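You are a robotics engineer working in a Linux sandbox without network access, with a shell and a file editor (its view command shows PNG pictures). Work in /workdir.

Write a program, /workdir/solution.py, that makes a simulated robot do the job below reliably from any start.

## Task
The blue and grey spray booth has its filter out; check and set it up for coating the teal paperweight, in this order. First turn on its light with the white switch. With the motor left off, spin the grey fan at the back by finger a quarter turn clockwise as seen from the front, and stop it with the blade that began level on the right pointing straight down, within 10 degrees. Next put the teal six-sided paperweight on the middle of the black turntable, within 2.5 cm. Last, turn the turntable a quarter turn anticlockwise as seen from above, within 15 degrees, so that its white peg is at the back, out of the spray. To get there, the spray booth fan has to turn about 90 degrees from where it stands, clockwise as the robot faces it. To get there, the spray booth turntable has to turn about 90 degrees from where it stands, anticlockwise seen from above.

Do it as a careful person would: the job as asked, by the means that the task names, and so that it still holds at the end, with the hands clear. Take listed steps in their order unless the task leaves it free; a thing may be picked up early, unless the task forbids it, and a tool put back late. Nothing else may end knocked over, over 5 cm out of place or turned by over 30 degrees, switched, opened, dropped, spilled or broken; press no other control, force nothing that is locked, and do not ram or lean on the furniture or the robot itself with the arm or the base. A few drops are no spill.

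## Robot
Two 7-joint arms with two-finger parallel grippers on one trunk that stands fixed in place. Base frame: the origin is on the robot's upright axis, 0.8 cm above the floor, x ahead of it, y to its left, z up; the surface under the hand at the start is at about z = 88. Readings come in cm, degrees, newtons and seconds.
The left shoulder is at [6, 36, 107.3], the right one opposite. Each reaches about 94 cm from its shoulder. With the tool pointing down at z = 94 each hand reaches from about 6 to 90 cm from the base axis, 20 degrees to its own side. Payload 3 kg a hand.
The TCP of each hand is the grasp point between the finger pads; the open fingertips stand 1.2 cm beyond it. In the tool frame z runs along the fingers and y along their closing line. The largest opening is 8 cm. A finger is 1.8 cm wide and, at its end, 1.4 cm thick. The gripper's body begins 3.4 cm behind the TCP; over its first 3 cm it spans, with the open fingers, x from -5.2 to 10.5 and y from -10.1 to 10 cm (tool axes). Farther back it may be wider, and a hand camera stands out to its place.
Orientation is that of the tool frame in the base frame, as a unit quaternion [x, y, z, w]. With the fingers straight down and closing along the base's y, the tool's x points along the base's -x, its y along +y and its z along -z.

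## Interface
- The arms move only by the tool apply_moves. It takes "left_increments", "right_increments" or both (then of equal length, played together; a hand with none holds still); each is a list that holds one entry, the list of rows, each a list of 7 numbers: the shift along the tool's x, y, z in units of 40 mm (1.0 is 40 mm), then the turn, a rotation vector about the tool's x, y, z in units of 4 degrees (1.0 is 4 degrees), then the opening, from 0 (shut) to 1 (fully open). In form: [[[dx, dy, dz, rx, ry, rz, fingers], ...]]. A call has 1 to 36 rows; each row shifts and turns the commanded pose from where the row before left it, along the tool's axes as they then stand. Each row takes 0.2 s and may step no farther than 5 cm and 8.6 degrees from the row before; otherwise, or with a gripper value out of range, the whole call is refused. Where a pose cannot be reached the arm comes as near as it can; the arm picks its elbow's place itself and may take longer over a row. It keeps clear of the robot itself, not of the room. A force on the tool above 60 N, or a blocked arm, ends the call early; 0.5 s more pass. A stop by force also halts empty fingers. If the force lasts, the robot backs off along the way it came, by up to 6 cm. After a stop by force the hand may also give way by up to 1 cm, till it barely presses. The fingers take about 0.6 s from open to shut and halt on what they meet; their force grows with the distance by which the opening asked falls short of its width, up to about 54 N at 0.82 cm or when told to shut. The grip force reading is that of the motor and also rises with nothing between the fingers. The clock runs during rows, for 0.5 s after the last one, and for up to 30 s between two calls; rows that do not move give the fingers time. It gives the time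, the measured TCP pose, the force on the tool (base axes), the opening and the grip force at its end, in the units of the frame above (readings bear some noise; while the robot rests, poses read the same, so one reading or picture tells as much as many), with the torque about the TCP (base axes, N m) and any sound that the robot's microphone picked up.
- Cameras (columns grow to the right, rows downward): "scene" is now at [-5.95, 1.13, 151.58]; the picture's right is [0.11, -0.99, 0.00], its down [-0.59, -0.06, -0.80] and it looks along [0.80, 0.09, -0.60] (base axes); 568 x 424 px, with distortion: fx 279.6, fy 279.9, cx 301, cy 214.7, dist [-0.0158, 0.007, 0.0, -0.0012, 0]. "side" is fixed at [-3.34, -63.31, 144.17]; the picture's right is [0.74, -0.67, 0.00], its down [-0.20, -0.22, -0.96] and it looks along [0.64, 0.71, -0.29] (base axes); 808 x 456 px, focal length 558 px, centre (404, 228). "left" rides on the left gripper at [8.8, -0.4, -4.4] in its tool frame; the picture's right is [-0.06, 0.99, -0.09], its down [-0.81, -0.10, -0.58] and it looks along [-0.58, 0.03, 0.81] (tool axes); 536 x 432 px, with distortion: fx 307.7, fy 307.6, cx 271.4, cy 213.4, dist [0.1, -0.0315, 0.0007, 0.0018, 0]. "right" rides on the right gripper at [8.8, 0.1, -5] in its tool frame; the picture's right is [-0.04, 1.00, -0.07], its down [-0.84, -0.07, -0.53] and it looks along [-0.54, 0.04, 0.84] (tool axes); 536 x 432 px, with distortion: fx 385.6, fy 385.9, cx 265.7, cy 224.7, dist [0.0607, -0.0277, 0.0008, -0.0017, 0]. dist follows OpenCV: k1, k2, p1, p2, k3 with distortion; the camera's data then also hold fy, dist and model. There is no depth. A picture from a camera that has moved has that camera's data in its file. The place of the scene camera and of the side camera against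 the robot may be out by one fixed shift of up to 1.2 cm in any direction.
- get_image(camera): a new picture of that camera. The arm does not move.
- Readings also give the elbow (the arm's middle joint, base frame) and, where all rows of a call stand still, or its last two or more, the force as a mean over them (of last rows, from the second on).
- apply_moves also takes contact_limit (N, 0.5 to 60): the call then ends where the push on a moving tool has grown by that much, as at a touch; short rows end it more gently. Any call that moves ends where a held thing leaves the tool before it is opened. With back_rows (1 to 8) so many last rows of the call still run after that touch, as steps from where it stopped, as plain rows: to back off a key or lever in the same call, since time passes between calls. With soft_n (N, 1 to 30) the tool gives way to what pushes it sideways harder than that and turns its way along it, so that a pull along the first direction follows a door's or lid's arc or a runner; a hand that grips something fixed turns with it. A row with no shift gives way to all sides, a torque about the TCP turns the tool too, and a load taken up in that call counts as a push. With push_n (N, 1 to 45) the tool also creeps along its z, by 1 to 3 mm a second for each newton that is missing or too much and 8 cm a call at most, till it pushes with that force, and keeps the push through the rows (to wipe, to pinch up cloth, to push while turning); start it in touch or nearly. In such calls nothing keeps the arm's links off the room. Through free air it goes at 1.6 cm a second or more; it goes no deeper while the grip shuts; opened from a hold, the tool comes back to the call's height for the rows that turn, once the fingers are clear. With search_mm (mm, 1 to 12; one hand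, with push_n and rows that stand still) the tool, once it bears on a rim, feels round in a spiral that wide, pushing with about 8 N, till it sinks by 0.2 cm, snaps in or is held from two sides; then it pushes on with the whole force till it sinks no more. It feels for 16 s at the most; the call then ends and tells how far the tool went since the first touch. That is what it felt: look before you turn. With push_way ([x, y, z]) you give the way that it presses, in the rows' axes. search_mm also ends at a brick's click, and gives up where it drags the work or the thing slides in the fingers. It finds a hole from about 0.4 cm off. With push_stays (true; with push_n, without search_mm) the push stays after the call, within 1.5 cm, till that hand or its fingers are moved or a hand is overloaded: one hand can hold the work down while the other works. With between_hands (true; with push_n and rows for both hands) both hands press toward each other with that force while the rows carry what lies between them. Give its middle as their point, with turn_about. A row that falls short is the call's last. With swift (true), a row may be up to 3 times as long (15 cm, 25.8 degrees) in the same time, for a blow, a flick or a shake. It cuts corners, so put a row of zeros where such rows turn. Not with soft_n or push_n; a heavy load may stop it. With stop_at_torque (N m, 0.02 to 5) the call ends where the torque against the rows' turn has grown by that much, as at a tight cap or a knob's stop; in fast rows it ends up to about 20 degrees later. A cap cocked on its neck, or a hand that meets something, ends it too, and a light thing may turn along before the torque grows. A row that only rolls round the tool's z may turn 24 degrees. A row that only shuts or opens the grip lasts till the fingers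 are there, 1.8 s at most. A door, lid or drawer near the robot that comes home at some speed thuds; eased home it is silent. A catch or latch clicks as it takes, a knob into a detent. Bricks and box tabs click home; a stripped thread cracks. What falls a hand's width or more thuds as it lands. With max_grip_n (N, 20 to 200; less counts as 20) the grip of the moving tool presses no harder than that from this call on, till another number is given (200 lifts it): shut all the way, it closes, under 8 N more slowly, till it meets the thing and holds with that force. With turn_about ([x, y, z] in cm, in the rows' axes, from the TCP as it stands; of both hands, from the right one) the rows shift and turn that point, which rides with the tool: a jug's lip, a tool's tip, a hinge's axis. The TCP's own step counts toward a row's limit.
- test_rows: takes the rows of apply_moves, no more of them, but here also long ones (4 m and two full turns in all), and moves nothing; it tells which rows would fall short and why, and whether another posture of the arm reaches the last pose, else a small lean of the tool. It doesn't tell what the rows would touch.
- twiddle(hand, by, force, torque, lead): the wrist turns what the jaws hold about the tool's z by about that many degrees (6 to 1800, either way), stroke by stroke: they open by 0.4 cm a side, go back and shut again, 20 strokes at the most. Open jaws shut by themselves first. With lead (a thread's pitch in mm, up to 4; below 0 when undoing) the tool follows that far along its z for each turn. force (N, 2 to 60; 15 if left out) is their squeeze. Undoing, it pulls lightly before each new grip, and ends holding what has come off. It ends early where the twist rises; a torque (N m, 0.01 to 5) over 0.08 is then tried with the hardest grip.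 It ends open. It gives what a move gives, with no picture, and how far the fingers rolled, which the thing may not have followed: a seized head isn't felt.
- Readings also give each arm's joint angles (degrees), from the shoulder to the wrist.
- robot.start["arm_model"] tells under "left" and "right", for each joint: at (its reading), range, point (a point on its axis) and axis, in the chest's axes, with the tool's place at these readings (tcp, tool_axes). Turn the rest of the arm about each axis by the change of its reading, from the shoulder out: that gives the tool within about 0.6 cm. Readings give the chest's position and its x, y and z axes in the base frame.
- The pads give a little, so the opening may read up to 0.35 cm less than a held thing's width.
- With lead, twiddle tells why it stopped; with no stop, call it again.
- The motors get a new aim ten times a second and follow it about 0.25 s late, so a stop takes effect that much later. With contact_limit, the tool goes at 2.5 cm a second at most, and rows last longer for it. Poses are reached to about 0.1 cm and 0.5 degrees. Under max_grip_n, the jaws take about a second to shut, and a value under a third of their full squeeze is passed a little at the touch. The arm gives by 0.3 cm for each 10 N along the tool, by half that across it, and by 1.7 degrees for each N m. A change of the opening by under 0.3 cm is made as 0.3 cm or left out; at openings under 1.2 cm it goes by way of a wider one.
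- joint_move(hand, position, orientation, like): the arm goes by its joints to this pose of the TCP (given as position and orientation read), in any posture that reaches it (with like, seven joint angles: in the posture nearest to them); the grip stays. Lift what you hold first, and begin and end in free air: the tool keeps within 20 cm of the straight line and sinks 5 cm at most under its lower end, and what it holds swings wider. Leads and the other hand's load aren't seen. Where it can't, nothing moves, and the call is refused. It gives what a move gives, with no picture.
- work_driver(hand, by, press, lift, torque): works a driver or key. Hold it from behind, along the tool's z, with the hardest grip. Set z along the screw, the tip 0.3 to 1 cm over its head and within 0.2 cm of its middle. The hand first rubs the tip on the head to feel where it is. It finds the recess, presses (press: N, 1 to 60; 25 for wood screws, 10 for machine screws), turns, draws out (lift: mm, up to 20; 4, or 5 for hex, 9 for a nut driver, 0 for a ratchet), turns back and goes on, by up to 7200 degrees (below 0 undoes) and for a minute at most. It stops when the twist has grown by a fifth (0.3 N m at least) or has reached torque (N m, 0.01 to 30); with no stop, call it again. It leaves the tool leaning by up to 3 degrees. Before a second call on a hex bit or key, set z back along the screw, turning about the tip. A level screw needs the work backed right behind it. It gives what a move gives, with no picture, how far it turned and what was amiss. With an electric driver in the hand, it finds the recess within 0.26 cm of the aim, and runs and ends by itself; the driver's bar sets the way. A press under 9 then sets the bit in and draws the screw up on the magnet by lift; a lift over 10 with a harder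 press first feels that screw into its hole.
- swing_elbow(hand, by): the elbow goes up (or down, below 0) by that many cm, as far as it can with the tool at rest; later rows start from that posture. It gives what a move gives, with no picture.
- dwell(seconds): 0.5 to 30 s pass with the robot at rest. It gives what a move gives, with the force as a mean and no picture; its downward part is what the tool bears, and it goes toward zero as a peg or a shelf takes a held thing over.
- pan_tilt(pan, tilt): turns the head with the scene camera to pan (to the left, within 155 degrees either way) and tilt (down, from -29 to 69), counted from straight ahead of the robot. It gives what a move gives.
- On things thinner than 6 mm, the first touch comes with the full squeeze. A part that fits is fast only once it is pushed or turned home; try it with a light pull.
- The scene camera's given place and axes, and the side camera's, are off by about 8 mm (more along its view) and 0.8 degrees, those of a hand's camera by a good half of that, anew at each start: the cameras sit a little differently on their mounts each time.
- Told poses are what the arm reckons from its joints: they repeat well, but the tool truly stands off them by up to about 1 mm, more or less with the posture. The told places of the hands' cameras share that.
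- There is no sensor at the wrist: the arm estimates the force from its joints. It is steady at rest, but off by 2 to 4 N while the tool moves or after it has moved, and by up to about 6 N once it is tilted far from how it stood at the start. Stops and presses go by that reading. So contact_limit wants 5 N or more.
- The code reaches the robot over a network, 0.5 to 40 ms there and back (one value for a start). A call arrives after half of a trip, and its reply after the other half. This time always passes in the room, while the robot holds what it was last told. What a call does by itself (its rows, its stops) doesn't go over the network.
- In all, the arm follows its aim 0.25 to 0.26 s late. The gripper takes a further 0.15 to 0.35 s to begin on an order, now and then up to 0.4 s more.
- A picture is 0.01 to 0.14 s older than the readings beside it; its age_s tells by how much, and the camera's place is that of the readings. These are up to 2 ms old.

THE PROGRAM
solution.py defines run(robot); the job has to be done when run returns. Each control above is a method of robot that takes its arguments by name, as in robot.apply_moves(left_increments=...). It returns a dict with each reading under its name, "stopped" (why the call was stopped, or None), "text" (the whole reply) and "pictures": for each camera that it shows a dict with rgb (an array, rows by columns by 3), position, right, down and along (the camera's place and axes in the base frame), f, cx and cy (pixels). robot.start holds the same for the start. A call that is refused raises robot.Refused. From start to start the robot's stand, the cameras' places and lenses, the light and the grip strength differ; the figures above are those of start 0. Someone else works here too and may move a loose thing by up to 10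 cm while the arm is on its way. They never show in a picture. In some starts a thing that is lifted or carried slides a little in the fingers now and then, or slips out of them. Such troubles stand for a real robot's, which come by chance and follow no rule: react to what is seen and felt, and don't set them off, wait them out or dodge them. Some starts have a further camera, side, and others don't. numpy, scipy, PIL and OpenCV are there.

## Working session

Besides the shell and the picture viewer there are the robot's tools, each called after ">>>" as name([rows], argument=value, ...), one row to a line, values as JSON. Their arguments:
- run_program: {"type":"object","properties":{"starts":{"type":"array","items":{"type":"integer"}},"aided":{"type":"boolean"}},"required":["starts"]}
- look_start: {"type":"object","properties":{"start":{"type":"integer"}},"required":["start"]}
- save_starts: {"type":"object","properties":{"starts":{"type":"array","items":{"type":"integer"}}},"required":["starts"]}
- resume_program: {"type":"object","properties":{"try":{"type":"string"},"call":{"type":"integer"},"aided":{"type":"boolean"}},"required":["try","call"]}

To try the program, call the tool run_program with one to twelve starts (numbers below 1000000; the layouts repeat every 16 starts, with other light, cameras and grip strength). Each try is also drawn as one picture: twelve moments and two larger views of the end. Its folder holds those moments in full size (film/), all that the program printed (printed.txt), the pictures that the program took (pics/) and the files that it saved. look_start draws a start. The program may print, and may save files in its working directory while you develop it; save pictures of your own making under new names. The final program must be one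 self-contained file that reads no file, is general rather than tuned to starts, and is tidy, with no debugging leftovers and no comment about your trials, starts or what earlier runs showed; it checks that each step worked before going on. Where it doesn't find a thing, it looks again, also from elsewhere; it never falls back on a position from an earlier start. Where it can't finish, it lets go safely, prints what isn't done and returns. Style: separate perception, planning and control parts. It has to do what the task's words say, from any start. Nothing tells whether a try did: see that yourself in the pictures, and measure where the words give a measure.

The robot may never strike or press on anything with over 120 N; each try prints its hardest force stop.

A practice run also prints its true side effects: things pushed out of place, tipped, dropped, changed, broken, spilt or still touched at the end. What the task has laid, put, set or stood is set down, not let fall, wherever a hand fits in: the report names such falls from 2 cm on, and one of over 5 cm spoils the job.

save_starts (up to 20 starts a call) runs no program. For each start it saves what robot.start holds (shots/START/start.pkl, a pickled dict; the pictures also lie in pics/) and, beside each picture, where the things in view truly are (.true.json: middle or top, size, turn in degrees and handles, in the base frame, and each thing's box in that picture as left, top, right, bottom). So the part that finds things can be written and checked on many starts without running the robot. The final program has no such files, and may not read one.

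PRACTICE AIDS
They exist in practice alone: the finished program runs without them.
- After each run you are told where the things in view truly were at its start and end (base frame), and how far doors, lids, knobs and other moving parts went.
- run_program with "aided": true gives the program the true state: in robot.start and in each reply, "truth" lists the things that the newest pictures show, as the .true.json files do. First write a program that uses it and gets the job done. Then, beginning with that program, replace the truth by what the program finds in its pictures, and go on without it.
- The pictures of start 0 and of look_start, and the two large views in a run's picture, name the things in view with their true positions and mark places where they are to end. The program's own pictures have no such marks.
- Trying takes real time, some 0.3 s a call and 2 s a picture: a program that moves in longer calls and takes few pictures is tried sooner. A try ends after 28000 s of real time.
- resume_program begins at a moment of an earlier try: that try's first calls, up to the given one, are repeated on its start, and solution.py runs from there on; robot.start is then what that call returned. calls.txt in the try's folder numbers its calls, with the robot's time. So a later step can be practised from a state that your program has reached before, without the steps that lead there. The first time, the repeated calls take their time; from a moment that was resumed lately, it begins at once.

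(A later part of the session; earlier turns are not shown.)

```bash
cd /workdir && cat src/d_plan.py
```

```text
# ======================================================================================================
# Planning
# ======================================================================================================

READY = np.radians([10, -20, 5, 125, 0, 60, 0])  # the elbow up and the hand ahead
PARKED = np.radians([-20, -35, 0, 90, 0, 120, 0])  # the hand high and out to its side
FULL_OPENING, FINGERTIP, FINGER_HALF_WIDTH, FINGER_THICKNESS = 8.0, 1.2, 0.9, 1.4
LEAVING = 8.0  # how far the hand draws back from what it has set down
HAND_BULK = np.array([[0, -6, -6], [0, 6, -6], [6, 0, -6], [0, 0, -3]])  # the hand as a few balls like the links'
CAMERA_PLACE, CAMERA_TILT = (8.8, 0.0, -4.7), 34.0


def hand_balls(opening):
    """Balls (x, y, z, radius) that cover the hand, in tool axes. The last six are the fingers."""
    balls = [(x, y, -4.05, 0.7) for x in (-1.4, 1.4) for y in np.linspace(-9.5, 9.5, 13)]
    balls += [(0, y, -7.4, 2.9) for y in np.linspace(-7.4, 7.4, 5)]
    balls += [(-4.5, y, z, 0.8) for y in (-1, 1) for z in (-5.6, -7.5)]
    balls += [(9, 0, -6.0, 2.3), (6, 0, -8, 1.6), (0, 5.5, -12, 3), (0, -5.5, -12, 3)]
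    for side in (-1, 1):
        balls += [(0, side * (opening / 2 + y), z, r) for y, z, r in ((1.4, -2.7, 1.3), (0.8, -1.1, 1), (0.7, 0.3, 1))]
    return np.array(balls)


class Arm:
    """Kinematics of one arm, for many postures at once."""

    LEVER = 30.0  # cm of shift that weigh as much as one radian of turn
    FIRST_WRIST_BALL = 15

    def __init__(self, start, side):
        model = start["arm_model"][side]
        chest, origin = np.array(start["chest axes"]).T, np.array(start["chest position"])
        self.side = side
        self.home = np.radians(model["at"])
        self.low, self.high = np.radians(model["range"]).T
        self.axis = unit(np.array(model["axis"]) @ chest.T)
        self.point = np.array(model["point"]) @ chest.T + origin
        self.tcp = chest @ model["tcp"] + origin
        self.tool = Rotation.from_matrix(chest @ np.array(model["tool_axes"]).T).as_matrix()
        self.skew = [np.cross(np.eye(3), axis) for axis in self.axis]
        self._cover_links()

    def _cover_links(self):
        shoulder, elbow, wrist, flange = self.point[[1, 3, 4, 6]]
        mirror = np.sign(self.axis[0, 2])
        upper, fore, strut, along = mirror * self.axis[[2, 4, 5, 6]]
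        balls = [(1, shoulder + k * self.axis[1], 6) for k in (-7, 0, 7)]
        balls += [(1, shoulder + k * upper, 6) for k in (12, 20, 27)]
        balls += [(2, elbow + k * self.axis[3], 6) for k in (-6.5, 0, 6.5)]
        balls += [(4, wrist - back * fore + out * strut, r) for back, out, r in (
            (33, 0, 6), (28, 0, 6), (22, 0, 5.8), (18, 5, 5), (13, 8.2, 3.6), (7, 9.2, 3.6),
            (0, 8, 5.4), (0, 4, 5.2), (0, 0, 5.2))]
        balls += [(5, flange - k * along, 5) for k in (3.5, 9, 14.5)]
        self.link, self.ball, self.radius = (np.array(column) for column in zip(*balls))

    def _links(self, q):
        turn, shift = np.broadcast_to(np.eye(3), (len(q), 3, 3)), np.zeros((len(q), 3))
        turns, shifts = [], []
        for angle, skew, point in zip((q - self.home).T[..., None, None], self.skew, self.point):
            onward = turn @ (np.eye(3) + np.sin(angle) * skew + (1 - np.cos(angle)) * (skew @ skew))
            turn, shift = onward, shift + (turn - onward) @ point
            turns.append(turn)
            shifts.append(shift)
        return np.stack(turns, 1), np.stack(shifts, 1)

    def shape(self, q):
        """TCP, tool axes and the centres of the links' balls."""
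        turns, shifts = self._links(q)
        balls = np.einsum("nkij,kj->nki", turns[:, self.link], self.ball) + shifts[:, self.link]
        return turns[:, 6] @ self.tcp + shifts[:, 6], turns[:, 6] @ self.tool, balls

    def solve(self, q, position, frame, steps):
        """Go from q to a pose with the least joint motion, as the robot does. Returns postures and misses (cm)."""
        for step in range(steps + 1):
            turns, shifts = self._links(q)
            tcp = turns[:, 6] @ self.tcp + shifts[:, 6]
            left = frame @ (turns[:, 6] @ self.tool).transpose(0, 2, 1)
            sine = (left[:, [2, 0, 1], [1, 2, 0]] - left[:, [1, 2, 0], [2, 0, 1]]) / 2
            size = np.linalg.norm(sine, axis=1) + 1e-12
            angle = np.arctan2(size, (np.trace(left, axis1=1, axis2=2) - 1) / 2)
            error = np.c_[(position - tcp) / self.LEVER, sine * (angle / size)[:, None]]
            if step == steps:
                return q, self.LEVER * np.linalg.norm(error, axis=1)
            axes = np.einsum("nkij,kj->nki", turns, self.axis)
            levers = tcp[:, None] - np.einsum("nkij,kj->nki", turns, self.point) - shifts
            effect = np.concatenate([np.cross(axes, levers) / self.LEVER, axes], 2)
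            normal = effect.transpose(0, 2, 1) @ effect + 0.002 * np.eye(6)
            change = (effect @ np.linalg.solve(normal, error[..., None]))[..., 0]
            change /= np.maximum(1, np.abs(change).max(1, keepdims=True) / 0.6)
            q = np.clip(q + change, self.low, self.high)


def nearest(these, those):
    """Least distance between two sets of points, for each of many cases."""
    squares = (these ** 2).sum(2)[:, :, None] + (those ** 2).sum(2)[:, None] - 2 * these @ those.transpose(0, 2, 1)
    return np.sqrt(np.maximum(squares.min((1, 2)), 0))


class Room:
    """What one arm has to keep clear of. Margins are in cm for the hand; the arm's links want twice as much."""

    def __init__(self, booth, arm, other_balls, loose):
        self.booth, self.arm, self.other = booth, arm, other_balls
        boxes = {name: np.reshape(bounds, (3, 2)) * booth.scale[:, None] for name, bounds in KEEP_OUT.items()}
        for name, (foot, radius, height) in loose.items():
            boxes[name] = booth.offsets(foot)[:, None] + [[-radius, radius], [-radius, radius], [-5, height]]
        self.names = [*boxes, "trunk", "mast"]
        corners = np.array(list(boxes.values()), np.float32)
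        self.middle, self.half = corners.mean(2), np.ptp(corners, axis=2) / 2

    def _gaps(self, centres, radii):
        local = self.booth.offsets(centres).astype(np.float32)
        x, y, z = (np.abs(local[..., i, None] - self.middle[:, i]) - self.half[:, i] for i in range(3))
        outside = np.sqrt(np.maximum(x, 0) ** 2 + np.maximum(y, 0) ** 2 + np.maximum(z, 0) ** 2)
        boxes = outside + np.minimum(np.maximum(np.maximum(x, y), z), 0)
        x, y, z = np.split(centres.astype(np.float32), 3, axis=-1)
        trunk, mast = np.maximum(x - 21, z - float(self.arm.point[0, 2]) + 32), np.hypot(x + 12, y) - 13
        return np.concatenate([boxes, trunk, mast], -1) - radii[:, None].astype(np.float32)

    def hand_margin(self, tcp, frame, motion):
        if len(tcp) > 200:
            return np.concatenate([self.hand_margin(tcp[i:i + 200], frame[i:i + 200], motion)
                                   for i in range(0, len(tcp), 200)])
        balls = hand_balls(motion.opening)
        gaps = self._gaps(tcp[:, None] + balls[:, :3] @ frame.transpose(0, 2, 1), balls[:, 3])
        gaps[:, -6:, np.isin(self.names, motion.skimming)] *= 2.5
        gaps[:, -6:, np.isin(self.names, motion.touching)] = np.inf
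        return gaps.min((1, 2))

    def arm_margin(self, q):
        arm = self.arm
        tcp, frame, balls = arm.shape(q)
        hand = tcp[:, None] + HAND_BULK @ frame.transpose(0, 2, 1)
        moving = np.concatenate([balls[:, 3:], hand], 1)
        pedestal = np.broadcast_to(arm.point[0] - np.outer([10, 20, 28], UP), (len(q), 3, 3))
        inner, outer = np.concatenate([balls[:, :6], pedestal], 1), moving[:, arm.FIRST_WRIST_BALL - 3:]
        gaps = [
            self._gaps(balls[:, 3:], arm.radius[3:]).min((1, 2)),
            nearest(outer, inner) - 13,
            nearest(moving, self.other[None]) - 16,
        ]
        joints = np.degrees(np.minimum(q - arm.low, arm.high - q).min(1))
        bend = np.degrees(q[:, 3]) - 28  # the elbow must not go through straight
        return np.minimum(np.min(gaps, 0) / 2, np.minimum(joints, bend) / 7)


class Motion:
    """A family of tool paths. path maps columns of parameters to positions (n, k, 3) and tool axes (n, k, 3, 3)."""

    opening = 0.0
    touching = ()  # what the fingers may touch
    skimming = ()  # what they may come close to
    moving = ()  # what goes along with the hand
    least, enough = 0.6, 2.0  # margins
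    tries = 500

    def paths(self, choices):
        positions, frames = self.path(**dict(zip(self.bounds, choices.T[..., None])))
        shape = len(choices), positions.shape[-2], 3
        return np.broadcast_to(positions, shape), np.broadcast_to(frames, shape + (3,))

    def poses(self, choice):
        return list(zip(*(part[0] for part in self.paths(choice[None]))))

    def dense_paths(self, choices):
        """The paths, with further poses between those that lie far apart."""
        positions, frames = self.paths(choices)
        lengths = np.linalg.norm(np.diff(positions[0], axis=0), axis=1)
        stations = np.concatenate([[0], *(np.linspace(k, k + 1, 2 + int(cm / 5))[1:] for k, cm in enumerate(lengths))])
        shares = np.maximum(0, 1 - np.abs(stations[:, None] - np.arange(len(lengths) + 1)))
        blend = np.einsum("mk,nkij->nmij", shares, frames)
        return shares @ positions, 1.5 * blend - 0.5 * blend @ blend.swapaxes(2, 3) @ blend

    def liking(self, choices):
        """Where there is room to spare, the middle of the bounds is preferred."""
        low, high = np.array(list(self.bounds.values()), float).T
        return -0.3 * (((choices - low) / (high - low) - 0.5) ** 2).sum(1)


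class Viewing(Motion):
    """Aim the hand's camera at a point of the booth."""

    def __init__(self, booth, target, distance, dip, heading=(-30, 30), spin=(-90, 270), enough=4.0):
        self.booth, self.target, self.enough = booth, booth.place(target), enough
        self.bounds = {"distance": distance, "dip": dip, "heading": heading, "spin": spin}

    def path(self, distance, dip, heading, spin):
        gaze = tool_frame(self.booth.yaw + heading, dip, spin)
        frames = gaze @ Rotation.from_euler("y", CAMERA_TILT, degrees=True).as_matrix()
        return self.target - distance[..., None] * gaze[..., 2] - turned(frames, CAMERA_PLACE), frames


class Pressing(Motion):
    """Bring the edge of the shut fingers to the upper half of the white switch: look, stand near, touch.

    The last stretch slants upward, as the rocker's face moves when it tips, so that the fingers do not rub on it.
    """

    touching = ("switches", "fascia", "roof")
    bounds = {"heading": (-5, 5), "pitch": (50, 70)}

    def __init__(self, booth):
        self.booth = booth

    def path(self, heading, pitch):
        frames = tool_frame(self.booth.yaw + heading, pitch, 180)
        spot = self.booth.place([SWITCH_FRONT, WHITE_SWITCH, SWITCH_HIGH - 0.55])
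        way = np.array([[-13, 2, 6], [-2, 0, -1], [0.4, 0, 0.2]]) @ self.booth.axes.T
        return spot + way - turned(frames, [-FINGER_HALF_WIDTH, 0, FINGERTIP]), frames


class Stroking(Motion):
    """Turn the fan with the shut fingertips: look, stand near, dip in beside a blade, push (3), draw out, look."""

    touching = ("fan",)
    least, enough, tries = 0.5, 1.3, 3000
    bounds = {"heading": (-35, 35), "pitch": (-28, 28), "roll": (-180, 180), "veer": (-8, 8), "nod": (-8, 8),
              "twist": (-25, 25), "radius": (4.6, 6.4), "blade": (-0.49, 4.49)}
    DIP = 0.7

    def __init__(self, booth, angle, by):
        self.booth, self.angle, self.by = booth, angle, by

    def liking(self, choices):
        return -(choices[:, :2] ** 2).sum(1) / 10000

    def path(self, heading, pitch, roll, veer, nod, twist, radius, blade):
        booth, done = self.booth, np.array([0, 0, 0, 1 / 3, 2 / 3, 1, 1, 1])
        depth = np.array([-15, -4, *[self.DIP] * 4, -4, -15])
        gap = np.array([0.8, 0.8, 0.8, 0, 0, 0, 0.8, 0.8])
        swing = 2 * done - 1
        frames = tool_frame(booth.yaw + heading + swing * veer, pitch + swing * nod, roll + swing * twist)
        angles = self.angle + BLADE_SPACING * blade.round() + done * self.by
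        across = np.einsum("nkij,nki->nkj", frames, booth.spoke(angles + 90))
        finger = np.abs(across) @ [FINGER_HALF_WIDTH, FINGER_THICKNESS, 0] + gap
        edge = BLADE_HALF_WIDTH * cos(BLADE_TWIST) * booth.fan_scale
        # Clockwise the fingers meet the blade's front edge, anticlockwise its sloping face.
        beside = edge + 0.2 + finger if self.by < 0 else edge - self.DIP * cos(BLADE_TWIST) / sin(BLADE_TWIST) - finger
        return booth.on_blade(angles, vectors(depth, radius, beside)) - FINGERTIP * frames[..., 2], frames


class Carrying(Motion):
    """Take the paperweight by two flats to the turntable: look, stand near, grasp, carry low (3), set down, leave."""

    opening = FULL_OPENING
    skimming = ("bench", "floor", "turntable", "peg")
    moving = ("paperweight",)
    bounds = {"face": (-2.49, 2.49), "heading": (-60, 60), "pitch": (28, 75), "rise": (-0.06, 0.22)}
    LIFT, CLEARANCE = 1.8, 0.8
    TURNED = np.array([0, 0, 0, 0, 0.4, 1, 1, 1])
    DRAWN_BACK = np.array([13, 5.5, 0, 0, 0, 0, 0, LEAVING])[:, None]

    def __init__(self, booth, weight):
        self.booth, self.weight = booth, weight
        self.first_face = booth.yaw + wrap(weight.turn - booth.yaw, 60)

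    def _places(self, between, over, goal):
        start = self.weight.middle
        return np.array([start + 2 * UP, start, start, start + self.LIFT * UP, between, over, goal, goal + UP])

    def path(self, face, heading, pitch, rise):
        booth, weight = self.booth, self.weight
        first = self.first_face + wrap(weight.turn - self.first_face, 60) + 60 * face.round()
        leans = np.array([weight.lean] * 4 + [np.eye(3)] * 4)
        frames = leans @ tool_frame(first + (booth.yaw + heading - first) * self.TURNED, pitch, 0)
        goal = booth.origin + UP * weight.height / 2
        over = goal + self.CLEARANCE * UP
        outward = (weight.middle - goal) * [1, 1, 0]
        brink = over + outward / max(1, np.linalg.norm(outward) / (TABLE_RADIUS * booth.scale[0] + 4))
        held = rise[..., None] * weight.height * leans[..., 2]
        return self._places(brink, over, goal) + held - self.DRAWN_BACK * frames[..., 2], frames


class Righting(Carrying):
    """Take the paperweight that lies on its side by two edges, and stand it on the bench."""

    bounds = {"heading": (-40, 40), "pitch": (20, 45), "short": (0, 22)}

    def path(self, heading, pitch, short):
        booth, weight = self.booth, self.weight
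        first = heading_of(-weight.axis)
        frames = tool_frame(first + (booth.yaw + heading - first) * self.TURNED,
                            pitch + (weight.tilt - short) * self.TURNED, 0)
        goal = booth.place([LIP - 6, 0, BENCH]) + UP * weight.height / 2
        over = goal + self.LIFT * UP
        between = np.r_[goal[:2], weight.middle[2] + self.CLEARANCE]
        return self._places(between, over, goal) - self.DRAWN_BACK * frames[..., 2], frames


class Dragging(Motion):
    """Turn the turntable with the shut fingertips on its top: stand over it, near, touch, drag (6), lift."""

    touching = ("floor", "turntable")
    bounds = {"heading": (-40, 40), "follow": (0, 1), "pitch": (35, 75), "middle": (130, 230)}

    def __init__(self, booth, by):
        self.booth, self.by = booth, by

    def path(self, heading, follow, pitch, middle):
        done = self.by * np.r_[-0.5, -0.5, np.linspace(-0.5, 0.5, 7), 0.5]
        frames = tool_frame(self.booth.yaw + heading + follow * done, pitch, 0)
        places = self.booth.on_table(middle + done, TABLE_RADIUS - 2.3, np.r_[10, 1.5, np.zeros(7), 10])
        return places - turned(frames, [-FINGER_HALF_WIDTH, 0, FINGERTIP]), frames


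Plan = namedtuple("Plan", "margin side choice posture")


def hand_margins(room, motion, positions, frames):
    margins = room.hand_margin(positions.reshape(-1, 3), frames.reshape(-1, 3, 3), motion)
    return margins.reshape(len(positions), -1).min(1)


def rehearse(room, motion, q, choices):
    """Follow the paths of some choices, each from its posture. Returns the postures and the hand's and arm's margins."""
    positions, frames = motion.dense_paths(choices)
    postures, miss = [], 0
    for k in range(positions.shape[1]):
        q, short = room.arm.solve(q, positions[:, k], frames[:, k], 3 if k else 6)
        postures.append(q)
        miss = np.maximum(miss, short)
    postures = np.stack(postures, 1)
    arm_margins = room.arm_margin(postures.reshape(-1, 7)).reshape(len(q), -1).min(1)
    margins = np.minimum([hand_margins(room, motion, positions, frames), arm_margins], motion.enough)
    return postures, margins - 2 * np.maximum(miss - 0.03, 0)


def plan_motion(room, now, motion, rng):
    """Choose a motion's parameters and the posture to begin it in, for the most room all along it."""
    arm = room.arm
    low, high = np.array(list(motion.bounds.values()), float).T

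    def score(candidates):
        choices = np.clip(candidates[:, 7:], low, high)
        postures, margins = rehearse(room, motion, candidates[:, :7], choices)
        effort = 0.06 * np.linalg.norm(postures[:, 0] - now, axis=1)
        effort += 0.05 * ((postures - READY)[..., [0, 2]] ** 2).sum(2).mean(1)
        effort += 0.05 * np.linalg.norm(np.diff(postures, axis=1), axis=2).sum(1)
        return margins.min(0) + 0.1 * margins.sum(0) - effort + motion.liking(choices), np.c_[postures[:, 0], choices]

    choices = rng.uniform(low, high, (4 * motion.tries, len(low)))
    roomy = np.argsort(-np.minimum(hand_margins(room, motion, *motion.paths(choices)), motion.enough))
    choices = np.repeat(choices[roomy[:motion.tries // 4]], 4, axis=0)
    seeds = now + rng.uniform(0, 1.3, (len(choices), 1)) * rng.standard_normal((len(choices), 7))
    positions, frames = motion.paths(choices)
    seeds, _ = arm.solve(np.clip(seeds, arm.low, arm.high), positions[:, 0], frames[:, 0], 20)
    _, best = evolve(score, np.c_[seeds, choices], np.r_[np.full(7, 0.3), (high - low) / 8], rng)
    postures, margins = rehearse(room, motion, best[:1, :7], best[:1, 7:])
    return Plan(margins.min(), arm.side, best[0, 7:], postures[0, 0])


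SWEEP = np.array([55, 55, 40, 40, 22, 22, 11.0])  # about the cm that the hand moves for a radian of each joint


def plan_transit(room, start, goal, rng):
    """Postures that lead from start to goal with room to spare: two trees grow till they meet. None if they do not."""

    def margin(q):
        return np.minimum(room.hand_margin(*room.arm.shape(q)[:2], Motion()), room.arm_margin(q))

    def apart(these, those):
        return cdist(these * SWEEP, those * SWEEP)

    def clear(q):
        return margin(q) >= np.minimum(wanted, (at_ends + 0.04 * apart(q, ends)).min(1))

    def line(a, b, spacing):
        return np.linspace(a, b, 2 + int(np.linalg.norm((b - a) * SWEEP) / spacing))

    def joined(a, b):
        return clear(line(a, b, 10)).all() and clear(line(a, b, 1.5)).all()

    def grow(nodes, parents):
        aims = rng.dirichlet([0.4, 0.4, 0.3], 24) @ np.array([start, goal, READY])
        aims[::3] = nodes[rng.integers(len(nodes), size=8)]
        aims += rng.uniform(0.1, 0.8, (24, 1)) * rng.standard_normal((24, 7))
        roots = apart(aims, nodes).argmin(1)
        ways = unit((aims - nodes[roots]) * SWEEP) / SWEEP
        twigs = nodes[roots, None] + np.arange(2, 25, 2)[:, None] * ways[:, None]
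        lengths = clear(twigs.reshape(-1, 7)).reshape(24, -1).cumprod(1).sum(1)
        grown = lengths > 1
        return np.r_[nodes, twigs[grown, lengths[grown] - 2]], np.r_[parents, roots[grown]]

    def to_root(tree, index):
        return [tree[0][index]] + (to_root(tree, tree[1][index]) if index else [])

    def shortened(route):
        points = np.concatenate([route[:1]] + [line(a, b, 8)[1:] for a, b in zip(route, route[1:])])
        kept = [0]
        while kept[-1] < len(points) - 1:
            onward = range(len(points) - 1, kept[-1] + 1, -1)
            kept.append(next((i for i in onward if joined(points[kept[-1]], points[i])), kept[-1] + 1))
        return points[kept]

    ends = np.array([start, goal])
    at_ends = margin(ends) - 0.3
    trees = [(end[None], np.zeros(1, int)) for end in ends]
    for wanted in np.linspace(2.5, 1.2, 400):
        if len(trees[0][0]) == 1 and joined(start, goal):
            return ends
        old = [len(nodes) for nodes, _ in trees]
        trees = [grow(*tree) for tree in trees]
        gaps = apart(trees[0][0], trees[1][0])
        gaps[:old[0], :old[1]] = np.inf
        for a, b in zip(*np.unravel_index(np.argsort(gaps, axis=None)[:3], gaps.shape)):
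            if joined(trees[0][0][a], trees[1][0][b]):
                route = np.array(to_root(trees[0], a)[::-1] + to_root(trees[1], b))
                return shortened(shortened(route[::-1])[::-1])
    return None
```

```bash
cd /workdir && cat src/e_control.py
```

```text
# ======================================================================================================
# Control
# ======================================================================================================

class Body:
    """The robot's calls, with its latest readings."""

    def __init__(self, robot):
        self.robot, self.readings = robot, dict(robot.start)
        self.hands = {side: Hand(self, Arm(robot.start, side)) for side in ("right", "left")}

    def call(self, control, **arguments):
        reply = getattr(self.robot, control)(**arguments)
        self.readings.update(reply)
        return reply

    def view(self, camera):
        """A new picture; in a hand's picture its own fingers are blanked."""
        view = View(camera, self.call("get_image", camera=camera)["pictures"][camera])
        if camera in self.hands:
            (position, frame), half = self.hands[camera].pose, self.hands[camera].opening / 2
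            for side in (-1, 1):
                view.hide(position + box(-1.5, 1.5, side * (half - 0.7), side * (half + 3), -3, 1.7) @ frame.T)
        return view


class Hand:
    """Moves of one hand, given in the base frame."""

    def __init__(self, body, arm):
        self.body, self.arm, self.side = body, arm, arm.side
        self.fingers = min(1.0, self.opening / FULL_OPENING)
        self.aim = self.pose

    def _read(self, name):
        return np.array(self.body.readings[f"{self.side}_{name}"], float)

    @property
    def pose(self):
        return self._read("position"), Rotation.from_quat(self._read("orientation")).as_matrix()

    @property
    def joints(self):
        return np.radians(self._read("joint angles"))

    @property
    def opening(self):
        return float(self._read("opening"))

    @property
    def holding(self):
        return self.fingers == 0 and self.opening > 2.5

    def _play(self, rows, **options):
        return self.body.call("apply_moves", **{f"{self.side}_increments": [rows]}, **options)

    def glide(self, poses, step=2.5, **options):
        """Go through poses in straight lines, step cm a row. Tells whether the hand got there without a stop."""
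        position, frame = self.aim
        rows = []
        for target, target_frame in poses:
            turn = Rotation.from_matrix(frame.T @ target_frame).as_rotvec(degrees=True)
            count = int(max(np.linalg.norm(target - position) / step, np.linalg.norm(turn) / 6)) + 1
            for _ in range(count):
                rows.append(np.r_[frame.T @ (target - position) / count / 4, turn / count / 4, self.fingers].tolist())
                frame = frame @ Rotation.from_rotvec(turn / count, degrees=True).as_matrix()
            position = target
        for first in range(0, len(rows), 36):
            reply = self._play(rows[first:first + 36], **options)
            if reply["stopped"]:
                break
        arrived = not reply["stopped"] and np.linalg.norm(self.pose[0] - position) < 0.8
        self.aim = (position, frame) if arrived else self.pose
        return arrived

    def shift(self, by, **options):
        return self.glide([(self.aim[0] + by, self.aim[1])], **options)

    def grip(self, opening, **options):
        if self.fingers != opening / FULL_OPENING:
            self.fingers = opening / FULL_OPENING
            self._play([[0, 0, 0, 0, 0, 0, self.fingers]] * 2, **options)

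    def let_go(self):
        """Lower what is held till it stands, open, and draw back."""
        if self.holding:
            self.shift(-5 * UP, step=0.2, contact_limit=6)
        self.grip(FULL_OPENING)
        self.shift(UP - LEAVING * self.aim[1][:, 2], step=1.5)

    def swing(self, route, hop):
        """Follow a route of postures in hops of so many cm. Tells whether the arm kept to it till its end."""
        for begin, end in zip(route, route[1:]):
            hops = int(max(np.linalg.norm((end - begin) * SWEEP), 37 * np.abs(end - begin).max()) / hop) + 1
            for q in np.linspace(begin, end, hops + 1)[1:]:
                tcp, frame, balls = self.arm.shape(q[None])
                try:
                    reply = self.body.call("joint_move", hand=self.side, position=tcp[0].tolist(),
                                           orientation=Rotation.from_matrix(frame[0]).as_quat().tolist(),
                                           like=np.degrees(q).tolist())
                except self.body.robot.Refused:
                    return False
                self.aim = self.pose if reply["stopped"] else (tcp[0], frame[0])
                astray = np.linalg.norm(self.arm.shape(self.joints[None])[2] - balls, axis=2).max()
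                if reply["stopped"] or astray > 5:
                    return False
        return True
```

```bash
cd /workdir && cat src/f_job.py
```

```text
# ======================================================================================================
# The job
# ======================================================================================================

FAN_GOAL, PEG_GOAL = -90.0, 0.0  # the blade straight down, the peg at the back


class Job:
    """The steps, each of which looks, acts and looks again till it has worked."""

    def __init__(self, robot):
        self.body, self.sight, self.rng = Body(robot), Sight(), np.random.default_rng(0)
        self.hand = self.body.hands["right"]  # the one at work; the other is parked
        self.loose = {}  # name: (foot, radius, height) of things to keep clear of
        self.weight = None  # the paperweight as last seen

    # ---- getting about

    def other(self, hand):
        return self.body.hands["left" if hand.side == "right" else "right"]

    def room(self, hand, other_posture, moving=()):
        tcp, frame, balls = self.other(hand).arm.shape(other_posture[None])
        loose = {name: thing for name, thing in self.loose.items() if name not in moving}
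        return Room(self.sight.booth, hand.arm, np.r_[balls[0], tcp + HAND_BULK @ frame[0].T], loose)

    def plan(self, hand, motion):
        return plan_motion(self.room(hand, PARKED, motion.moving), hand.joints, motion, self.rng)

    def go(self, hand, posture):
        """Tells whether the arm got there."""
        hand.grip(0)
        for hop in (22, 15, 10, 6):
            route = plan_transit(self.room(hand, self.other(hand).joints), hand.joints, posture, self.rng)
            if route is not None and hand.swing(route, hop):
                return True
        return False

    def park(self, hand):
        return np.abs(hand.joints - PARKED).max() < 0.1 or self.go(hand, PARKED)

    def has_room(self, motion, choice):
        """Tells whether the hand at work can make a motion from the posture that its arm really has."""
        room = self.room(self.hand, PARKED, motion.moving)
        return rehearse(room, motion, self.hand.joints[None], choice[None])[1].min() >= 0.85 * motion.least

    def reach(self, motion):
        """Bring a hand to where a motion begins: the hand at work, unless the other one has clearly more room.

        Returns the motion's parameters, or None where no hand gets there.
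        """
        for _ in range(4):
            plan = self.plan(self.hand, motion)
            if plan.margin < min(0.85 * motion.enough, 1.5):
                rival = self.plan(self.other(self.hand), motion)
                plan = rival if rival.margin > plan.margin + 0.15 or plan.margin < motion.least else plan
            hand = self.body.hands[plan.side]
            if plan.margin >= motion.least and self.park(self.other(hand)):
                self.hand = hand
                if self.go(hand, plan.posture) and self.has_room(motion, plan.choice):
                    hand.grip(motion.opening)
                    return plan.choice
        return None

    def begin(self, *motions):
        """Reach for the first of some motions that can be made. Returns it and its parameters."""
        for motion in motions:
            choice = self.reach(motion)
            if choice is not None:
                return motion, choice
        raise Unfinished("no arm gets there with room to spare")

    def stand_clear(self):
        """Tells whether the hand at work got back to its side."""
        if self.hand.holding:
            self.hand.let_go()
        return self.sight.values is None or self.park(self.hand)

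    # ---- looking

    def look(self):
        return self.sight.mounted(self.body.view(self.hand.side))

    def views(self, target, outlooks, **bounds):
        """Views of a point of the booth from each outlook that a hand can reach, taken as they are asked for."""
        for outlook in outlooks:
            if self.reach(Viewing(self.sight.booth, target, **outlook, **bounds)) is not None:
                yield self.look()

    def seek(self, name, finder, target, **bounds):
        """What a finder makes of the hand's view; failing that, of views of the target from other places."""
        outlooks = [{"heading": heading} for heading in ((-15, 15), (10, 35), (-35, -10))]
        for view in chain([self.look()], self.views(target, outlooks, **bounds)):
            found = finder(view)
            if found is not None:
                return found
        raise Unfinished(f"the {name} is not to be seen")

    def seek_fan(self, near):
        """The angle of the blade that is nearest to an angle."""
        angle = self.seek("fan", self.sight.fan_angle, (FAN_FRONT, 0, FAN_HEIGHT), distance=(35, 50), dip=(0, 25))
        return near + wrap(angle - near, BLADE_SPACING)

    def seek_peg(self):
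        angle = self.seek("peg", lambda view: self.sight.peg_angle(view, self.weight), (0, 0, 0),
                          distance=(24, 36), dip=(45, 70))
        self.loose["peg"] = self.sight.booth.on_table(angle, PEG_ORBIT), 1, PEG_HEIGHT
        return angle

    def seek_paperweight(self):
        self.weight = self.seek("paperweight", lambda view: self.sight.paperweight(view, self.weight), (LIP - 3, 0, 0),
                                distance=(36, 50), dip=(50, 85))
        self.loose["paperweight"] = self.weight.foot, 0.6 * self.weight.width, max(self.weight.size)

    def is_placed(self, within):
        """Tells whether the paperweight stands upright on the middle of the turntable."""
        self.seek_paperweight()
        return np.linalg.norm(self.weight.foot - self.sight.booth.origin) <= within and self.weight.tilt < 50

    def seek_booth(self):
        for gaze in (None, (0, 35), (-20, 30), (20, 30), (0, 48), (0, 20)):
            if gaze:
                self.body.call("pan_tilt", pan=gaze[0], tilt=gaze[1])
            if self.sight.find_booth(self.body.view("scene"), self.rng):
                return
        raise Unfinished("the booth is not to be seen")

    def survey(self):
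        """Find the booth with the head's camera, then measure it with a hand's camera from each side."""
        sight, hands, inside = self.sight, self.body.hands, (6, 0, 13)
        self.seek_booth()
        sight.size_up([self.body.view(side) for side in hands])
        # Till they are seen, the paperweight may be anywhere before the booth and the peg anywhere on the turntable.
        self.loose = {"paperweight": (sight.booth.place([LIP - 8, 0, BENCH]), 14, 6),
                      "peg": (sight.booth.origin, TABLE_RADIUS, PEG_HEIGHT)}
        self.hand = hands["left"]
        self.begin(Viewing(sight.booth, inside, (38, 58), (15, 35), heading=(-30, -10), spin=(200, 260), enough=7))
        sight.size_up([self.look()])
        self.hand = hands["right"]
        outlooks = [{"spin": spin} for spin in ((80, 130), (150, 210), (230, 280))]
        if not any(map(sight.add, self.views(inside, outlooks, distance=(26, 50), dip=(5, 30), heading=(15, 40)))):
            raise Unfinished("the views of the booth do not agree")

    # ---- the light

    def switch_light_on(self):
        self.survey()
        sight = self.sight
        _, choice = self.begin(Pressing(sight.booth))
        before = self.look()
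        sight.add(before)
        lookout, near, touching = Pressing(sight.booth).poses(choice)
        for force in (12, 24, 38, 52):
            if self.hand.glide([near], contact_limit=12):
                self.hand.shift(unit(touching[0] - near[0]) * (2.9 + force / 30), step=0.2, contact_limit=force)
            self.hand.glide([near, lookout])
            if sight.lightness(self.look()) > sight.lightness(before) + 0.12:
                return
        raise Unfinished("the booth stays dark")

    # ---- the fan

    def turn_fan(self):
        angle = self.seek_fan(0.0)
        for stroke in range(9):
            by = self.stroke_fan(angle, force=12 + 2 * stroke, untouched=stroke == 0)
            angle = self.seek_fan(angle + by / 2)
            if abs(FAN_GOAL - angle) <= (3.5 if stroke < 4 else 7):
                return
        raise Unfinished("the fan does not come to its mark")

    def stroke_fan(self, angle, force, untouched):
        """Push the fan toward its goal, by so much less than a blade's spacing that no blade is taken for another.

        Returns the turn that was meant.
        """
        left = FAN_GOAL - angle
        motion, choice = self.begin(*(Stroking(self.sight.booth, angle, left / np.ceil(abs(left) / longest))
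                                      for longest in (52, 25)))
        if untouched:
            self.sight.add(self.look())
        lookout, near, dipped, *pushing, drawn, last = Stroking(self.sight.booth, angle, motion.by).poses(choice)
        hand = self.hand
        if hand.glide([near], contact_limit=12) and hand.glide([dipped], step=0.4, contact_limit=8):
            hand.glide(pushing, step=0.3, contact_limit=force)
            hand.shift(drawn[0] - pushing[-1][0], step=1)
            hand.shift(last[0] - drawn[0])
        else:
            hand.glide([lookout])
        return motion.by

    # ---- the paperweight

    def place_paperweight(self):
        self.seek_paperweight()
        self.seek_peg()
        for _ in range(10):
            self.fetch_paperweight()
            if self.is_placed(within=1.3):
                return
        raise Unfinished("the paperweight does not stay on the middle of the turntable")

    def fetch_paperweight(self):
        """One try at it. Gives up, with the hand clear, where the paperweight has been moved or slips out."""
        motion, choice = self.begin((Righting if self.weight.tilt > 50 else Carrying)(self.sight.booth, self.weight))
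        hand, lookout = self.hand, self.hand.aim
        for stage in (1, 2):
            motion.weight = self.sight.paperweight(self.look(), motion.weight)
            if not (motion.weight and motion.weight.stands_like(self.weight) and self.has_room(motion, choice)):
                hand.glide([lookout])
                return
            poses = motion.poses(choice)
            if not hand.glide(poses[1:stage + 1], step=1, contact_limit=10):
                hand.glide([poses[1], lookout])
                return
        hand.grip(0, max_grip_n=40)
        for pose in poses[3:6]:
            if not (hand.holding and hand.glide([pose], step=1.2, contact_limit=15)):
                break
        hand.let_go()

    # ---- the turntable

    def turn_table(self):
        angle = self.seek_peg()
        for push, tolerance in ((8, 5), (8, 5), (14, 5), (20, 8), (26, 11), (26, 11)):
            self.drag_table(angle, push)
            if not self.is_placed(within=1.8):
                self.place_paperweight()
            angle = self.seek_peg()
            if abs(PEG_GOAL - angle) <= tolerance:
                return
        raise Unfinished("the turntable does not come to its mark")

    def drag_table(self, angle, push):
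        booth = self.sight.booth
        for i, on_the_way in enumerate(np.linspace(angle, PEG_GOAL, 5)):
            self.loose[f"peg's way {i}"] = booth.on_table(on_the_way, PEG_ORBIT), 1.5, PEG_HEIGHT
        motion, choice = self.begin(Dragging(booth, PEG_GOAL - angle))
        self.loose = {name: self.loose[name] for name in ("paperweight", "peg")}
        _, near, touching, *dragging, _ = motion.poses(choice)
        hand = self.hand
        if hand.glide([near], contact_limit=10):
            hand.shift(-2.5 * UP, step=0.2, contact_limit=5)
            lower = hand.aim[0] - touching[0]
            hand.glide([(position + lower, frame) for position, frame in dragging], step=0.5,
                       push_n=push, push_way=(-UP @ hand.aim[1]).tolist())
        hand.shift(10 * UP)


def run(robot):
    job = Job(robot)
    steps = {"turning on the light": job.switch_light_on, "turning the fan": job.turn_fan,
             "placing the paperweight": job.place_paperweight, "turning the turntable": job.turn_table}
    try:
        for name in list(steps):
            steps[name]()
            del steps[name]
    except (Unfinished, robot.Refused) as trouble:
        print(f"Not done: {', '.join(steps)} ({trouble}).")
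    if not job.stand_clear():
        print("Not done: drawing the hand back to its side.")
```

```bash
cd /workdir && cat src/c_see.py
```

```text
# ======================================================================================================
# Perception
# ======================================================================================================

PAINTS = {"white": (190, 195, 190), "blue": (45, 70, 100), "black": (42, 42, 42), "grey": (115, 120, 120),
          "red": (150, 45, 35), "teal": (100, 150, 155), "wood": (185, 155, 110)}
CAMERAS = ("scene", "left", "right")


class View:
    """One picture, with the place of the camera that took it."""

    def __init__(self, camera, picture):
        self.camera = camera
        self.rgb = cv2.GaussianBlur(np.asarray(picture["rgb"], np.float32), (0, 0), 0.8)
        self.focal = np.array([picture["f"], picture.get("fy", picture["f"])])
        self.centre = np.array([picture["cx"], picture["cy"]])
        self.dist = np.array(picture.get("dist", np.zeros(5)), float)
        axes = np.array([picture["right"], picture["down"], picture["along"]], float).T
        self.told = np.array(picture["position"], float), Rotation.from_matrix(axes).as_matrix()
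        self.position, self.axes = self.told

    def remount(self, error):
        """Allow for the shift and the turn by which the camera sits off its told place."""
        position, axes = self.told
        self.position, self.axes = position + axes @ error[:3], axes @ cv2.Rodrigues(np.radians(error[3:]))[0]
        return self

    def project(self, points):
        local = (points - self.position) @ self.axes
        x, y = (np.clip(local[..., i] / np.maximum(local[..., 2], 0.01), -1.5, 1.5) for i in (0, 1))
        k1, k2, p1, p2, k3 = self.dist
        r2 = x * x + y * y
        swell = 1 + r2 * (k1 + r2 * (k2 + r2 * k3)) + 2 * (p1 * y + p2 * x)
        return np.stack([x * swell + p2 * r2, y * swell + p1 * r2], -1) * self.focal + self.centre

    def hide(self, corners):
        """Blank what lies behind a solid."""
        outline = cv2.convexHull(self.project(corners).reshape(-1, 2).astype(np.int32))
        self.rgb[cv2.fillConvexPoly(np.zeros(self.rgb.shape[:2], np.uint8), outline, 1) > 0] = np.nan

    def colours(self, pixels):
        """NaN outside the picture and where it is blanked."""
        where = [pixels[..., 1], pixels[..., 0]]
        return np.stack([map_coordinates(self.rgb[..., i], where, order=1, cval=np.nan) for i in range(3)], -1)

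    def tones(self, points):
        return tones(self.colours(self.project(points)))


def tones(colours):
    """Lightness, and green and blue against red, as logarithms: exposure and colour cast only shift them."""
    red, green, blue = np.moveaxis(np.log(np.add(colours, 10.0)), -1, 0)
    return np.stack([green, green - red, blue - red], -1)


def known_mean(samples):
    """Mean along the last axis of the samples that are known; NaN where under a quarter of them are."""
    known = np.isfinite(samples).mean(-1)
    return np.nan_to_num(samples).mean(-1) / np.where(known < 0.25, np.nan, known)


def peaks(strengths, places, least, apart):
    """Indices of the three strongest places that lie apart from each other."""
    found, strengths = [], np.nan_to_num(strengths, nan=-np.inf)
    while len(found) < 3 and strengths.max() > least:
        found.append(strengths.argmax())
        strengths[np.linalg.norm(places - places[found[-1]], axis=1) < apart] = -np.inf
    return found


def paints_seen(solids, eye, points):
    """The colour of the first solid on the ray to each point; NaN where there is none."""
    rays = (points - eye).reshape(-1, 3)
    depth, colours = np.full(len(rays), np.inf), np.full(rays.shape, np.nan)
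    for paint, corners in solids:
        planes = np.unique(ConvexHull(corners.reshape(-1, 3) - eye).equations.round(7), axis=0)
        slope = planes[:, :3] @ rays.T + 1e-12
        crossing = -planes[:, 3:] / slope
        enter, leave = np.where(slope < 0, crossing, 0).max(0), np.where(slope > 0, crossing, np.inf).min(0)
        first = (enter < leave) & (enter < depth)
        depth[first], colours[first] = enter[first], PAINTS.get(paint, np.nan)
    return colours.reshape(points.shape)


class Outline:
    """Points on the edges of solids where two paints meet in a view, and where the picture shows those edges.

    They are sought within reach (pixels); by_hue leaves lightness aside, so that shadows do not count.
    """

    def __init__(self, view, solids, reach, backdrop=(), spacing=1.0, by_hue=False):
        corners = self._corners(solids)
        edges, first = [], 0
        for _, rings in solids:
            index = first + np.arange(rings.size // 3).reshape(len(rings), -1)
            edges += [*zip(index.flat, np.roll(index, 1, 1).flat), *zip(index[:-1].flat, index[1:].flat)]
            first += index.size
        edges = np.array(edges)
        counts = 1 + (np.linalg.norm(corners[edges[:, 0]] - corners[edges[:, 1]], axis=1) / spacing).astype(int)
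        self.ends = np.repeat(edges, counts, axis=0)
        self.share = np.concatenate([(np.arange(count) + 0.5) / count for count in counts])[:, None]
        around = view.project(self._points(corners))[:, None] + [[-4, -4], [-4, 4], [4, -4], [4, 4]]
        self._keep(np.isfinite(view.colours(around)).all((1, 2)))

        points = self._points(corners)
        rays = points - view.position
        pixel_size = np.linalg.norm(rays, axis=1) / view.focal[0]
        across = unit(np.cross(rays, corners[self.ends[:, 0]] - points)) * pixel_size[:, None]
        far_before, before, after, far_after = paints_seen(
            [*solids, *backdrop], view.position, points + np.multiply.outer([-2.5, -0.02, 0.02, 2.5], across))
        plain = (far_before == before).all(1) & (after == far_after).all(1) & (before != after).any(1)
        self._keep(plain)

        pixels = view.project(points[plain])
        self.normals = unit(view.project((points + across)[plain]) - pixels)
        contrast = (after - before)[plain]
        if by_hue:
            contrast -= contrast.mean(1, keepdims=True)
        offsets, self.seen = self._steepest(view, pixels, contrast, reach)
        self.found = pixels + offsets[:, None] * self.normals
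        self.doubt = np.hypot(0.4, 0.06 / pixel_size[plain])

    @staticmethod
    def _corners(solids):
        return np.concatenate([corners.reshape(-1, 3) for _, corners in solids])

    def _keep(self, wanted):
        self.ends, self.share = self.ends[wanted], self.share[wanted]

    def _points(self, corners):
        return corners[self.ends[:, 0]] * self.share + corners[self.ends[:, 1]] * (1 - self.share)

    def _steepest(self, view, pixels, contrast, reach):
        steps = np.arange(-reach - 2, reach + 2.1, 0.5)
        profiles = np.einsum("nkc,nc->nk", view.colours(pixels[:, None] + steps[:, None] * self.normals[:, None]),
                             contrast / (contrast ** 2).sum(1, keepdims=True))
        rise, steps = np.nan_to_num(profiles[:, 4:] - profiles[:, :-4]), steps[2:-2]
        peak = 1 + (rise * np.exp(-0.5 * (steps / reach) ** 2))[:, 1:-1].argmax(1)
        for _ in range(2):
            trio = np.take_along_axis(rise, peak[:, None] + [-1, 0, 1], 1)
            peak = np.clip(peak + trio.argmax(1) - 1, 1, len(steps) - 2)
        low, top, high = np.take_along_axis(rise, peak[:, None] + [-1, 0, 1], 1).T
        seen = (top > 0.08) & (top > low) & (top >= high)
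        return steps[peak] + seen * 0.25 * (high - low) / np.maximum(2 * top - low - high, 1e-9), seen

    def misses(self, view, solids):
        """By how many pixels each point stands off its edge."""
        return ((view.project(self._points(self._corners(solids))) - self.found) * self.normals).sum(1)


def fit_edges(scenes, values, guess, spread, reaches, **options):
    """Adjust values till the edges of the solids lie on those in the pictures.

    scenes maps values to pairs of a view and solids. Returns the values and, for each view, how many points
    lie on an edge and how many should.
    """
    values, spread = np.array(values, float), np.array(spread, float)
    for reach in reaches:
        outlines = [Outline(view, solids, reach, **options) for view, solids in scenes(values)]

        def misses(trial):
            return np.concatenate([outline.misses(*scene) for outline, scene in zip(outlines, scenes(trial))])

        seen = np.concatenate([outline.seen for outline in outlines])
        doubt = np.concatenate([outline.doubt for outline in outlines])
        miss = misses(values)
        effect = np.stack([(misses(values + 0.001 * change) - miss) / 0.001 for change in np.diag(spread)], 1)
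        step = np.zeros(len(values))
        for leniency in np.geomspace(reach / 2, reach / 8, 6):
            weight = seen / (doubt ** 2 + (doubt * (miss + effect @ step) / np.hypot(doubt, leniency)) ** 2) / 10
            weighted = effect.T * weight
            step = -np.linalg.solve(weighted @ effect + np.eye(len(step)), weighted @ miss + (values - guess) / spread)
        values = values + step * spread
    hits = [outline.seen & (np.abs(outline.misses(*scene)) < 0.4 + 2 * outline.doubt)
            for outline, scene in zip(outlines, scenes(values))]
    return values, np.array([(hit.sum(), len(hit)) for hit in hits])


def best_fit(scenes, guesses, spread, reaches, least, share=0.5, **options):
    """The best fit from several guesses; None unless it has a least number and share of its points on an edge."""
    best, most = None, 0
    for guess in guesses:
        values, counts = fit_edges(scenes, guess, guess, spread, reaches, **options)
        hits, expected = counts.sum(0)
        if hits >= least and hits - share * expected > most:
            best, most = values, hits - share * expected
    return best


def booth_patches():
    """Points on the booth's broad faces, in its proportions, and the tones that they should have."""
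    around, across = np.arange(0, 360, 20), np.linspace(-20.5, 20.5, 12)
    patches = [("black", vectors(r * cos(around), r * sin(around), 0)) for r in (4, 8)]
    patches += [("white", vectors(12.8 * cos(around), 12.8 * sin(around), FLOOR))]
    patches += [("white", vectors(x, across, FLOOR)) for x in (LIP + 2, RAIL_FRONT - 1)]
    patches += [("white", vectors(x, y, np.linspace(2, 12, 4))) for x in (-3, 9) for y in (-SIDE, SIDE)]
    patches += [("blue", vectors(x, across, z)) for x, z in ((BACK, 1), (BACK, 5), (FASCIA, 35), (FASCIA, 37))]
    return (np.concatenate([points for _, points in patches]),
            np.concatenate([tones([PAINTS[paint]] * len(points)) for paint, points in patches]))


def spot_booth(view, rng):
    """Places and headings at which a booth of the usual size would give the colours of a view, best first."""
    points, wanted = booth_patches()
    low, high = np.array([[35, -50, 65, -25], [95, 50, 115, 25]])

    def likeness(poses):
        c, s = cos(poses[:, 3:]), sin(poses[:, 3:])
        x, y, z = points.T
        errors = view.tones(poses[:, None, :3] + vectors(c * x - s * y, s * x + c * y, z)) - wanted
        errors -= 0.8 * known_mean(errors.transpose(0, 2, 1))[:, None]
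        return np.nan_to_num(1 / (1 + ((errors / [0.6, 0.2, 0.3]) ** 2).sum(2))).mean(1)

    def score(poses):
        poses = np.clip(poses, low, high)
        return np.concatenate([likeness(poses[i:i + 500]) for i in range(0, len(poses), 500)]), poses

    rounds = ((80, 8), (24, 8), (8, 10), (3, 12))
    return evolve(score, rng.uniform(low, high, (12000, 4)), np.array([5, 4, 4, 10]), rng, rounds, 400)[1]


class Sight:
    """What the pictures tell: the booth, how each camera sits on its mount, and the parts that move."""

    # Doubt in the booth's values, in the fan's first angle, and in the shift and turn of each camera.
    SPREAD = np.r_[20, 20, 20, 20, 0.07, 0.07, 0.07, 5, 0.9, 0.9, 1.3, [0.6] * 3, [0.4, 0.4, 0.8, 0.4, 0.4, 0.4] * 2]

    def __init__(self):
        self.views, self.values = [], None

    @property
    def booth(self):
        return Booth(self.values)

    @staticmethod
    def _mounted(view, values):
        return view.remount(values[8:].reshape(3, 6)[CAMERAS.index(view.camera)])

    def mounted(self, view):
        return view if self.values is None else self._mounted(view, self.values)

    def _scenes(self, values):
        booth = Booth(values)
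        solids = booth.solids() + booth.fan(values[7])
        return [(self._mounted(view, values), solids) for view in self.views]

    def _fit(self, values, reaches):
        usual = np.r_[values[:4], np.ones(3), np.zeros(19)]
        return fit_edges(self._scenes, values, usual, self.SPREAD, reaches)

    def find_booth(self, view, rng):
        """Tells whether a view shows the booth. One view leaves its size, and so its distance, in doubt."""
        self.views = [view]
        guesses = [np.r_[pose, np.ones(3), np.zeros(19)] for pose in spot_booth(view, rng)]
        self.values = best_fit(self._scenes, guesses, self.SPREAD, (8, 6, 4, 3, 3), 150)
        return self.values is not None

    def size_up(self, views):
        """Slide the booth along the first line of sight to where further views show it."""
        eye, rough = self.views[0].told[0], self.values
        self.views += views
        guesses = [np.r_[eye + size * (rough[:3] - eye), rough[3], size * rough[4:7], np.zeros(19)]
                   for size in np.arange(0.85, 1.16, 0.03) / rough[4:7].mean()]
        sized = best_fit(self._scenes, guesses, self.SPREAD, (16, 10, 6, 3), 75, spacing=2.0)
        self.values, _ = self._fit(rough if sized is None else sized, (4, 3))

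    def add(self, view):
        """Sharpen the booth's measures with a view taken before the fan has moved. Tells whether it fitted in."""
        self.views.append(view)
        values, counts = self._fit(self.values, (16, 10, 6, 4, 3))
        hits, expected = counts[-1]
        if hits < max(50, expected / 2):
            self.views.pop()
            return False
        self.values = values
        return True

    def lightness(self, view):
        """Of the booth's inside against its fascia, which the lamp does not reach, so that exposure cancels out."""
        walls = vectors(np.linspace(2, 12, 5), [[-SIDE], [SIDE]], [[[3]], [[8]], [[13]]]).reshape(-1, 3)
        back = vectors(BACK, np.linspace(-20, 20, 30), 2)
        fascia = vectors(FASCIA, np.linspace(1 - SIDE, 0, 30), CEILING)
        inside, outside = (self.mounted(view).tones(self.booth.place(points))[:, 0]
                           for points in (np.r_[walls, back], fascia))
        return np.nanmean(inside) - np.nanmedian(outside)

    def fan_angle(self, view):
        """The angle of one of the blades, or None."""
        booth, angles = self.booth, np.arange(0, BLADE_SPACING, 2)
        face = vectors([[1.5], [1], [0.5]], np.linspace(4, 8.5, 6), [[-1.1], [0], [1.1]]).reshape(-1, 3)
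        blades = angles[:, None, None] + np.arange(0, 360, BLADE_SPACING)[:, None]
        light = known_mean(view.tones(booth.on_blade(blades, face * booth.fan_scale))[..., 0].reshape(len(angles), -1))
        wave = np.nansum((light - known_mean(light)) * np.exp(2j * np.pi * angles / BLADE_SPACING))
        guess = np.angle(wave, deg=True) * BLADE_SPACING / 360

        def scenes(values):
            return [(view, [(paint, corners + values[1:]) for paint, corners in booth.fan(values[0])])]

        found = best_fit(scenes, [(guess + off, 0, 0, 0) for off in (-6, 0, 6)], [20, 0.2, 0.2, 0.2], (14, 8, 4, 3), 30,
                         backdrop=booth.solids())
        return None if found is None else found[0]

    def peg_angle(self, view, weight):
        """The angle of the turntable's peg, or None."""
        booth, angles = self.booth, np.arange(-180, 180, 2.0)
        light = view.tones(booth.on_table(angles[:, None] + [0, -14, 14], PEG_ORBIT, 0.4))[..., 0]
        likely = peaks(light[:, 0] - light[:, 1:].mean(1), booth.on_table(angles, PEG_ORBIT), 0.15, 0.8)
        found = best_fit(lambda values: [(view, booth.peg(*values))], [(angles[i], PEG_ORBIT) for i in likely],
                         [10, 0.3], (10, 6, 4, 3), 8, backdrop=booth.solids() + weight.solids(), spacing=0.25)
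        return None if found is None else wrap(found[0])

    def paperweight(self, view, known=None):
        """The paperweight, wherever it is in or before the booth, or None."""
        booth = self.booth
        size, doubt = (known.size, 0.005) if known else (Paperweight.USUAL_SIZE * booth.scale[1:], 0.05)
        backdrop = booth.solids() + booth.bench()
        for foot in self._teal_spots(view, size, backdrop):
            span = size[0] * view.focal[0] / np.linalg.norm(foot - view.position)
            for stances, spread, share in self._stances(foot):
                found = best_fit(lambda values: [(view, Paperweight(values).solids())],
                                 [np.r_[stance, size] for stance in stances], np.r_[spread, doubt * size],
                                 np.geomspace(3 + span / 6, 3, 7).round(), 30, share,
                                 backdrop=backdrop, spacing=0.3, by_hue=True)
                if found is not None:
                    return Paperweight(found)
        return None

    def _teal_spots(self, view, size, backdrop):
        """Places on the ground over which a patch of the paperweight's size is greener than its surroundings."""
        feet = self.booth.place(vectors(*np.mgrid[BENCH_FRONT:RAIL_FRONT - 2:0.6, -25:25:0.6].reshape(2, -1), 0))
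        feet[:, 2] = self.booth.ground(feet)
        middles, around = feet + UP * size[1] / 2, ring(size[0], 0, 12) @ view.axes.T
        inside, outside = (view.tones(middles[:, None] + k * around)[..., 1] for k in (0.35, 0.85))
        tealness = inside.mean(1) - known_mean(outside) - inside.std(1)
        tealness[(paints_seen(backdrop, view.position, middles) == PAINTS["blue"]).all(1)] = 0
        return feet[peaks(tealness, middles, 0.07, 5)]

    def _stances(self, foot):
        """Guesses of how the paperweight rests at a place, their spread and the share of its outline that must fit.

        It is upright where that fits well. Else it may lean on a step, or lie as it falls off one: top outward.
        """
        yield [np.r_[foot, turn, 0, 0] for turn in (-20, 0, 20)], (3, 3, 0.1, 40, 1, 1), 0.97
        outward = heading_of(foot - self.booth.origin)
        tilts = [(turn, tilt, outward) for turn in (-20, 0, 20) for tilt in (0, 20)]
        tilts += [(way + 30, 92, way) for way in outward + np.array([-30, 0, 30])]
        stances = [np.r_[foot, turn, -tilt * sin(way), tilt * cos(way)] for turn, tilt, way in tilts]
        yield stances, (3, 3, 0.5, 40, 8, 8), 0.8
```

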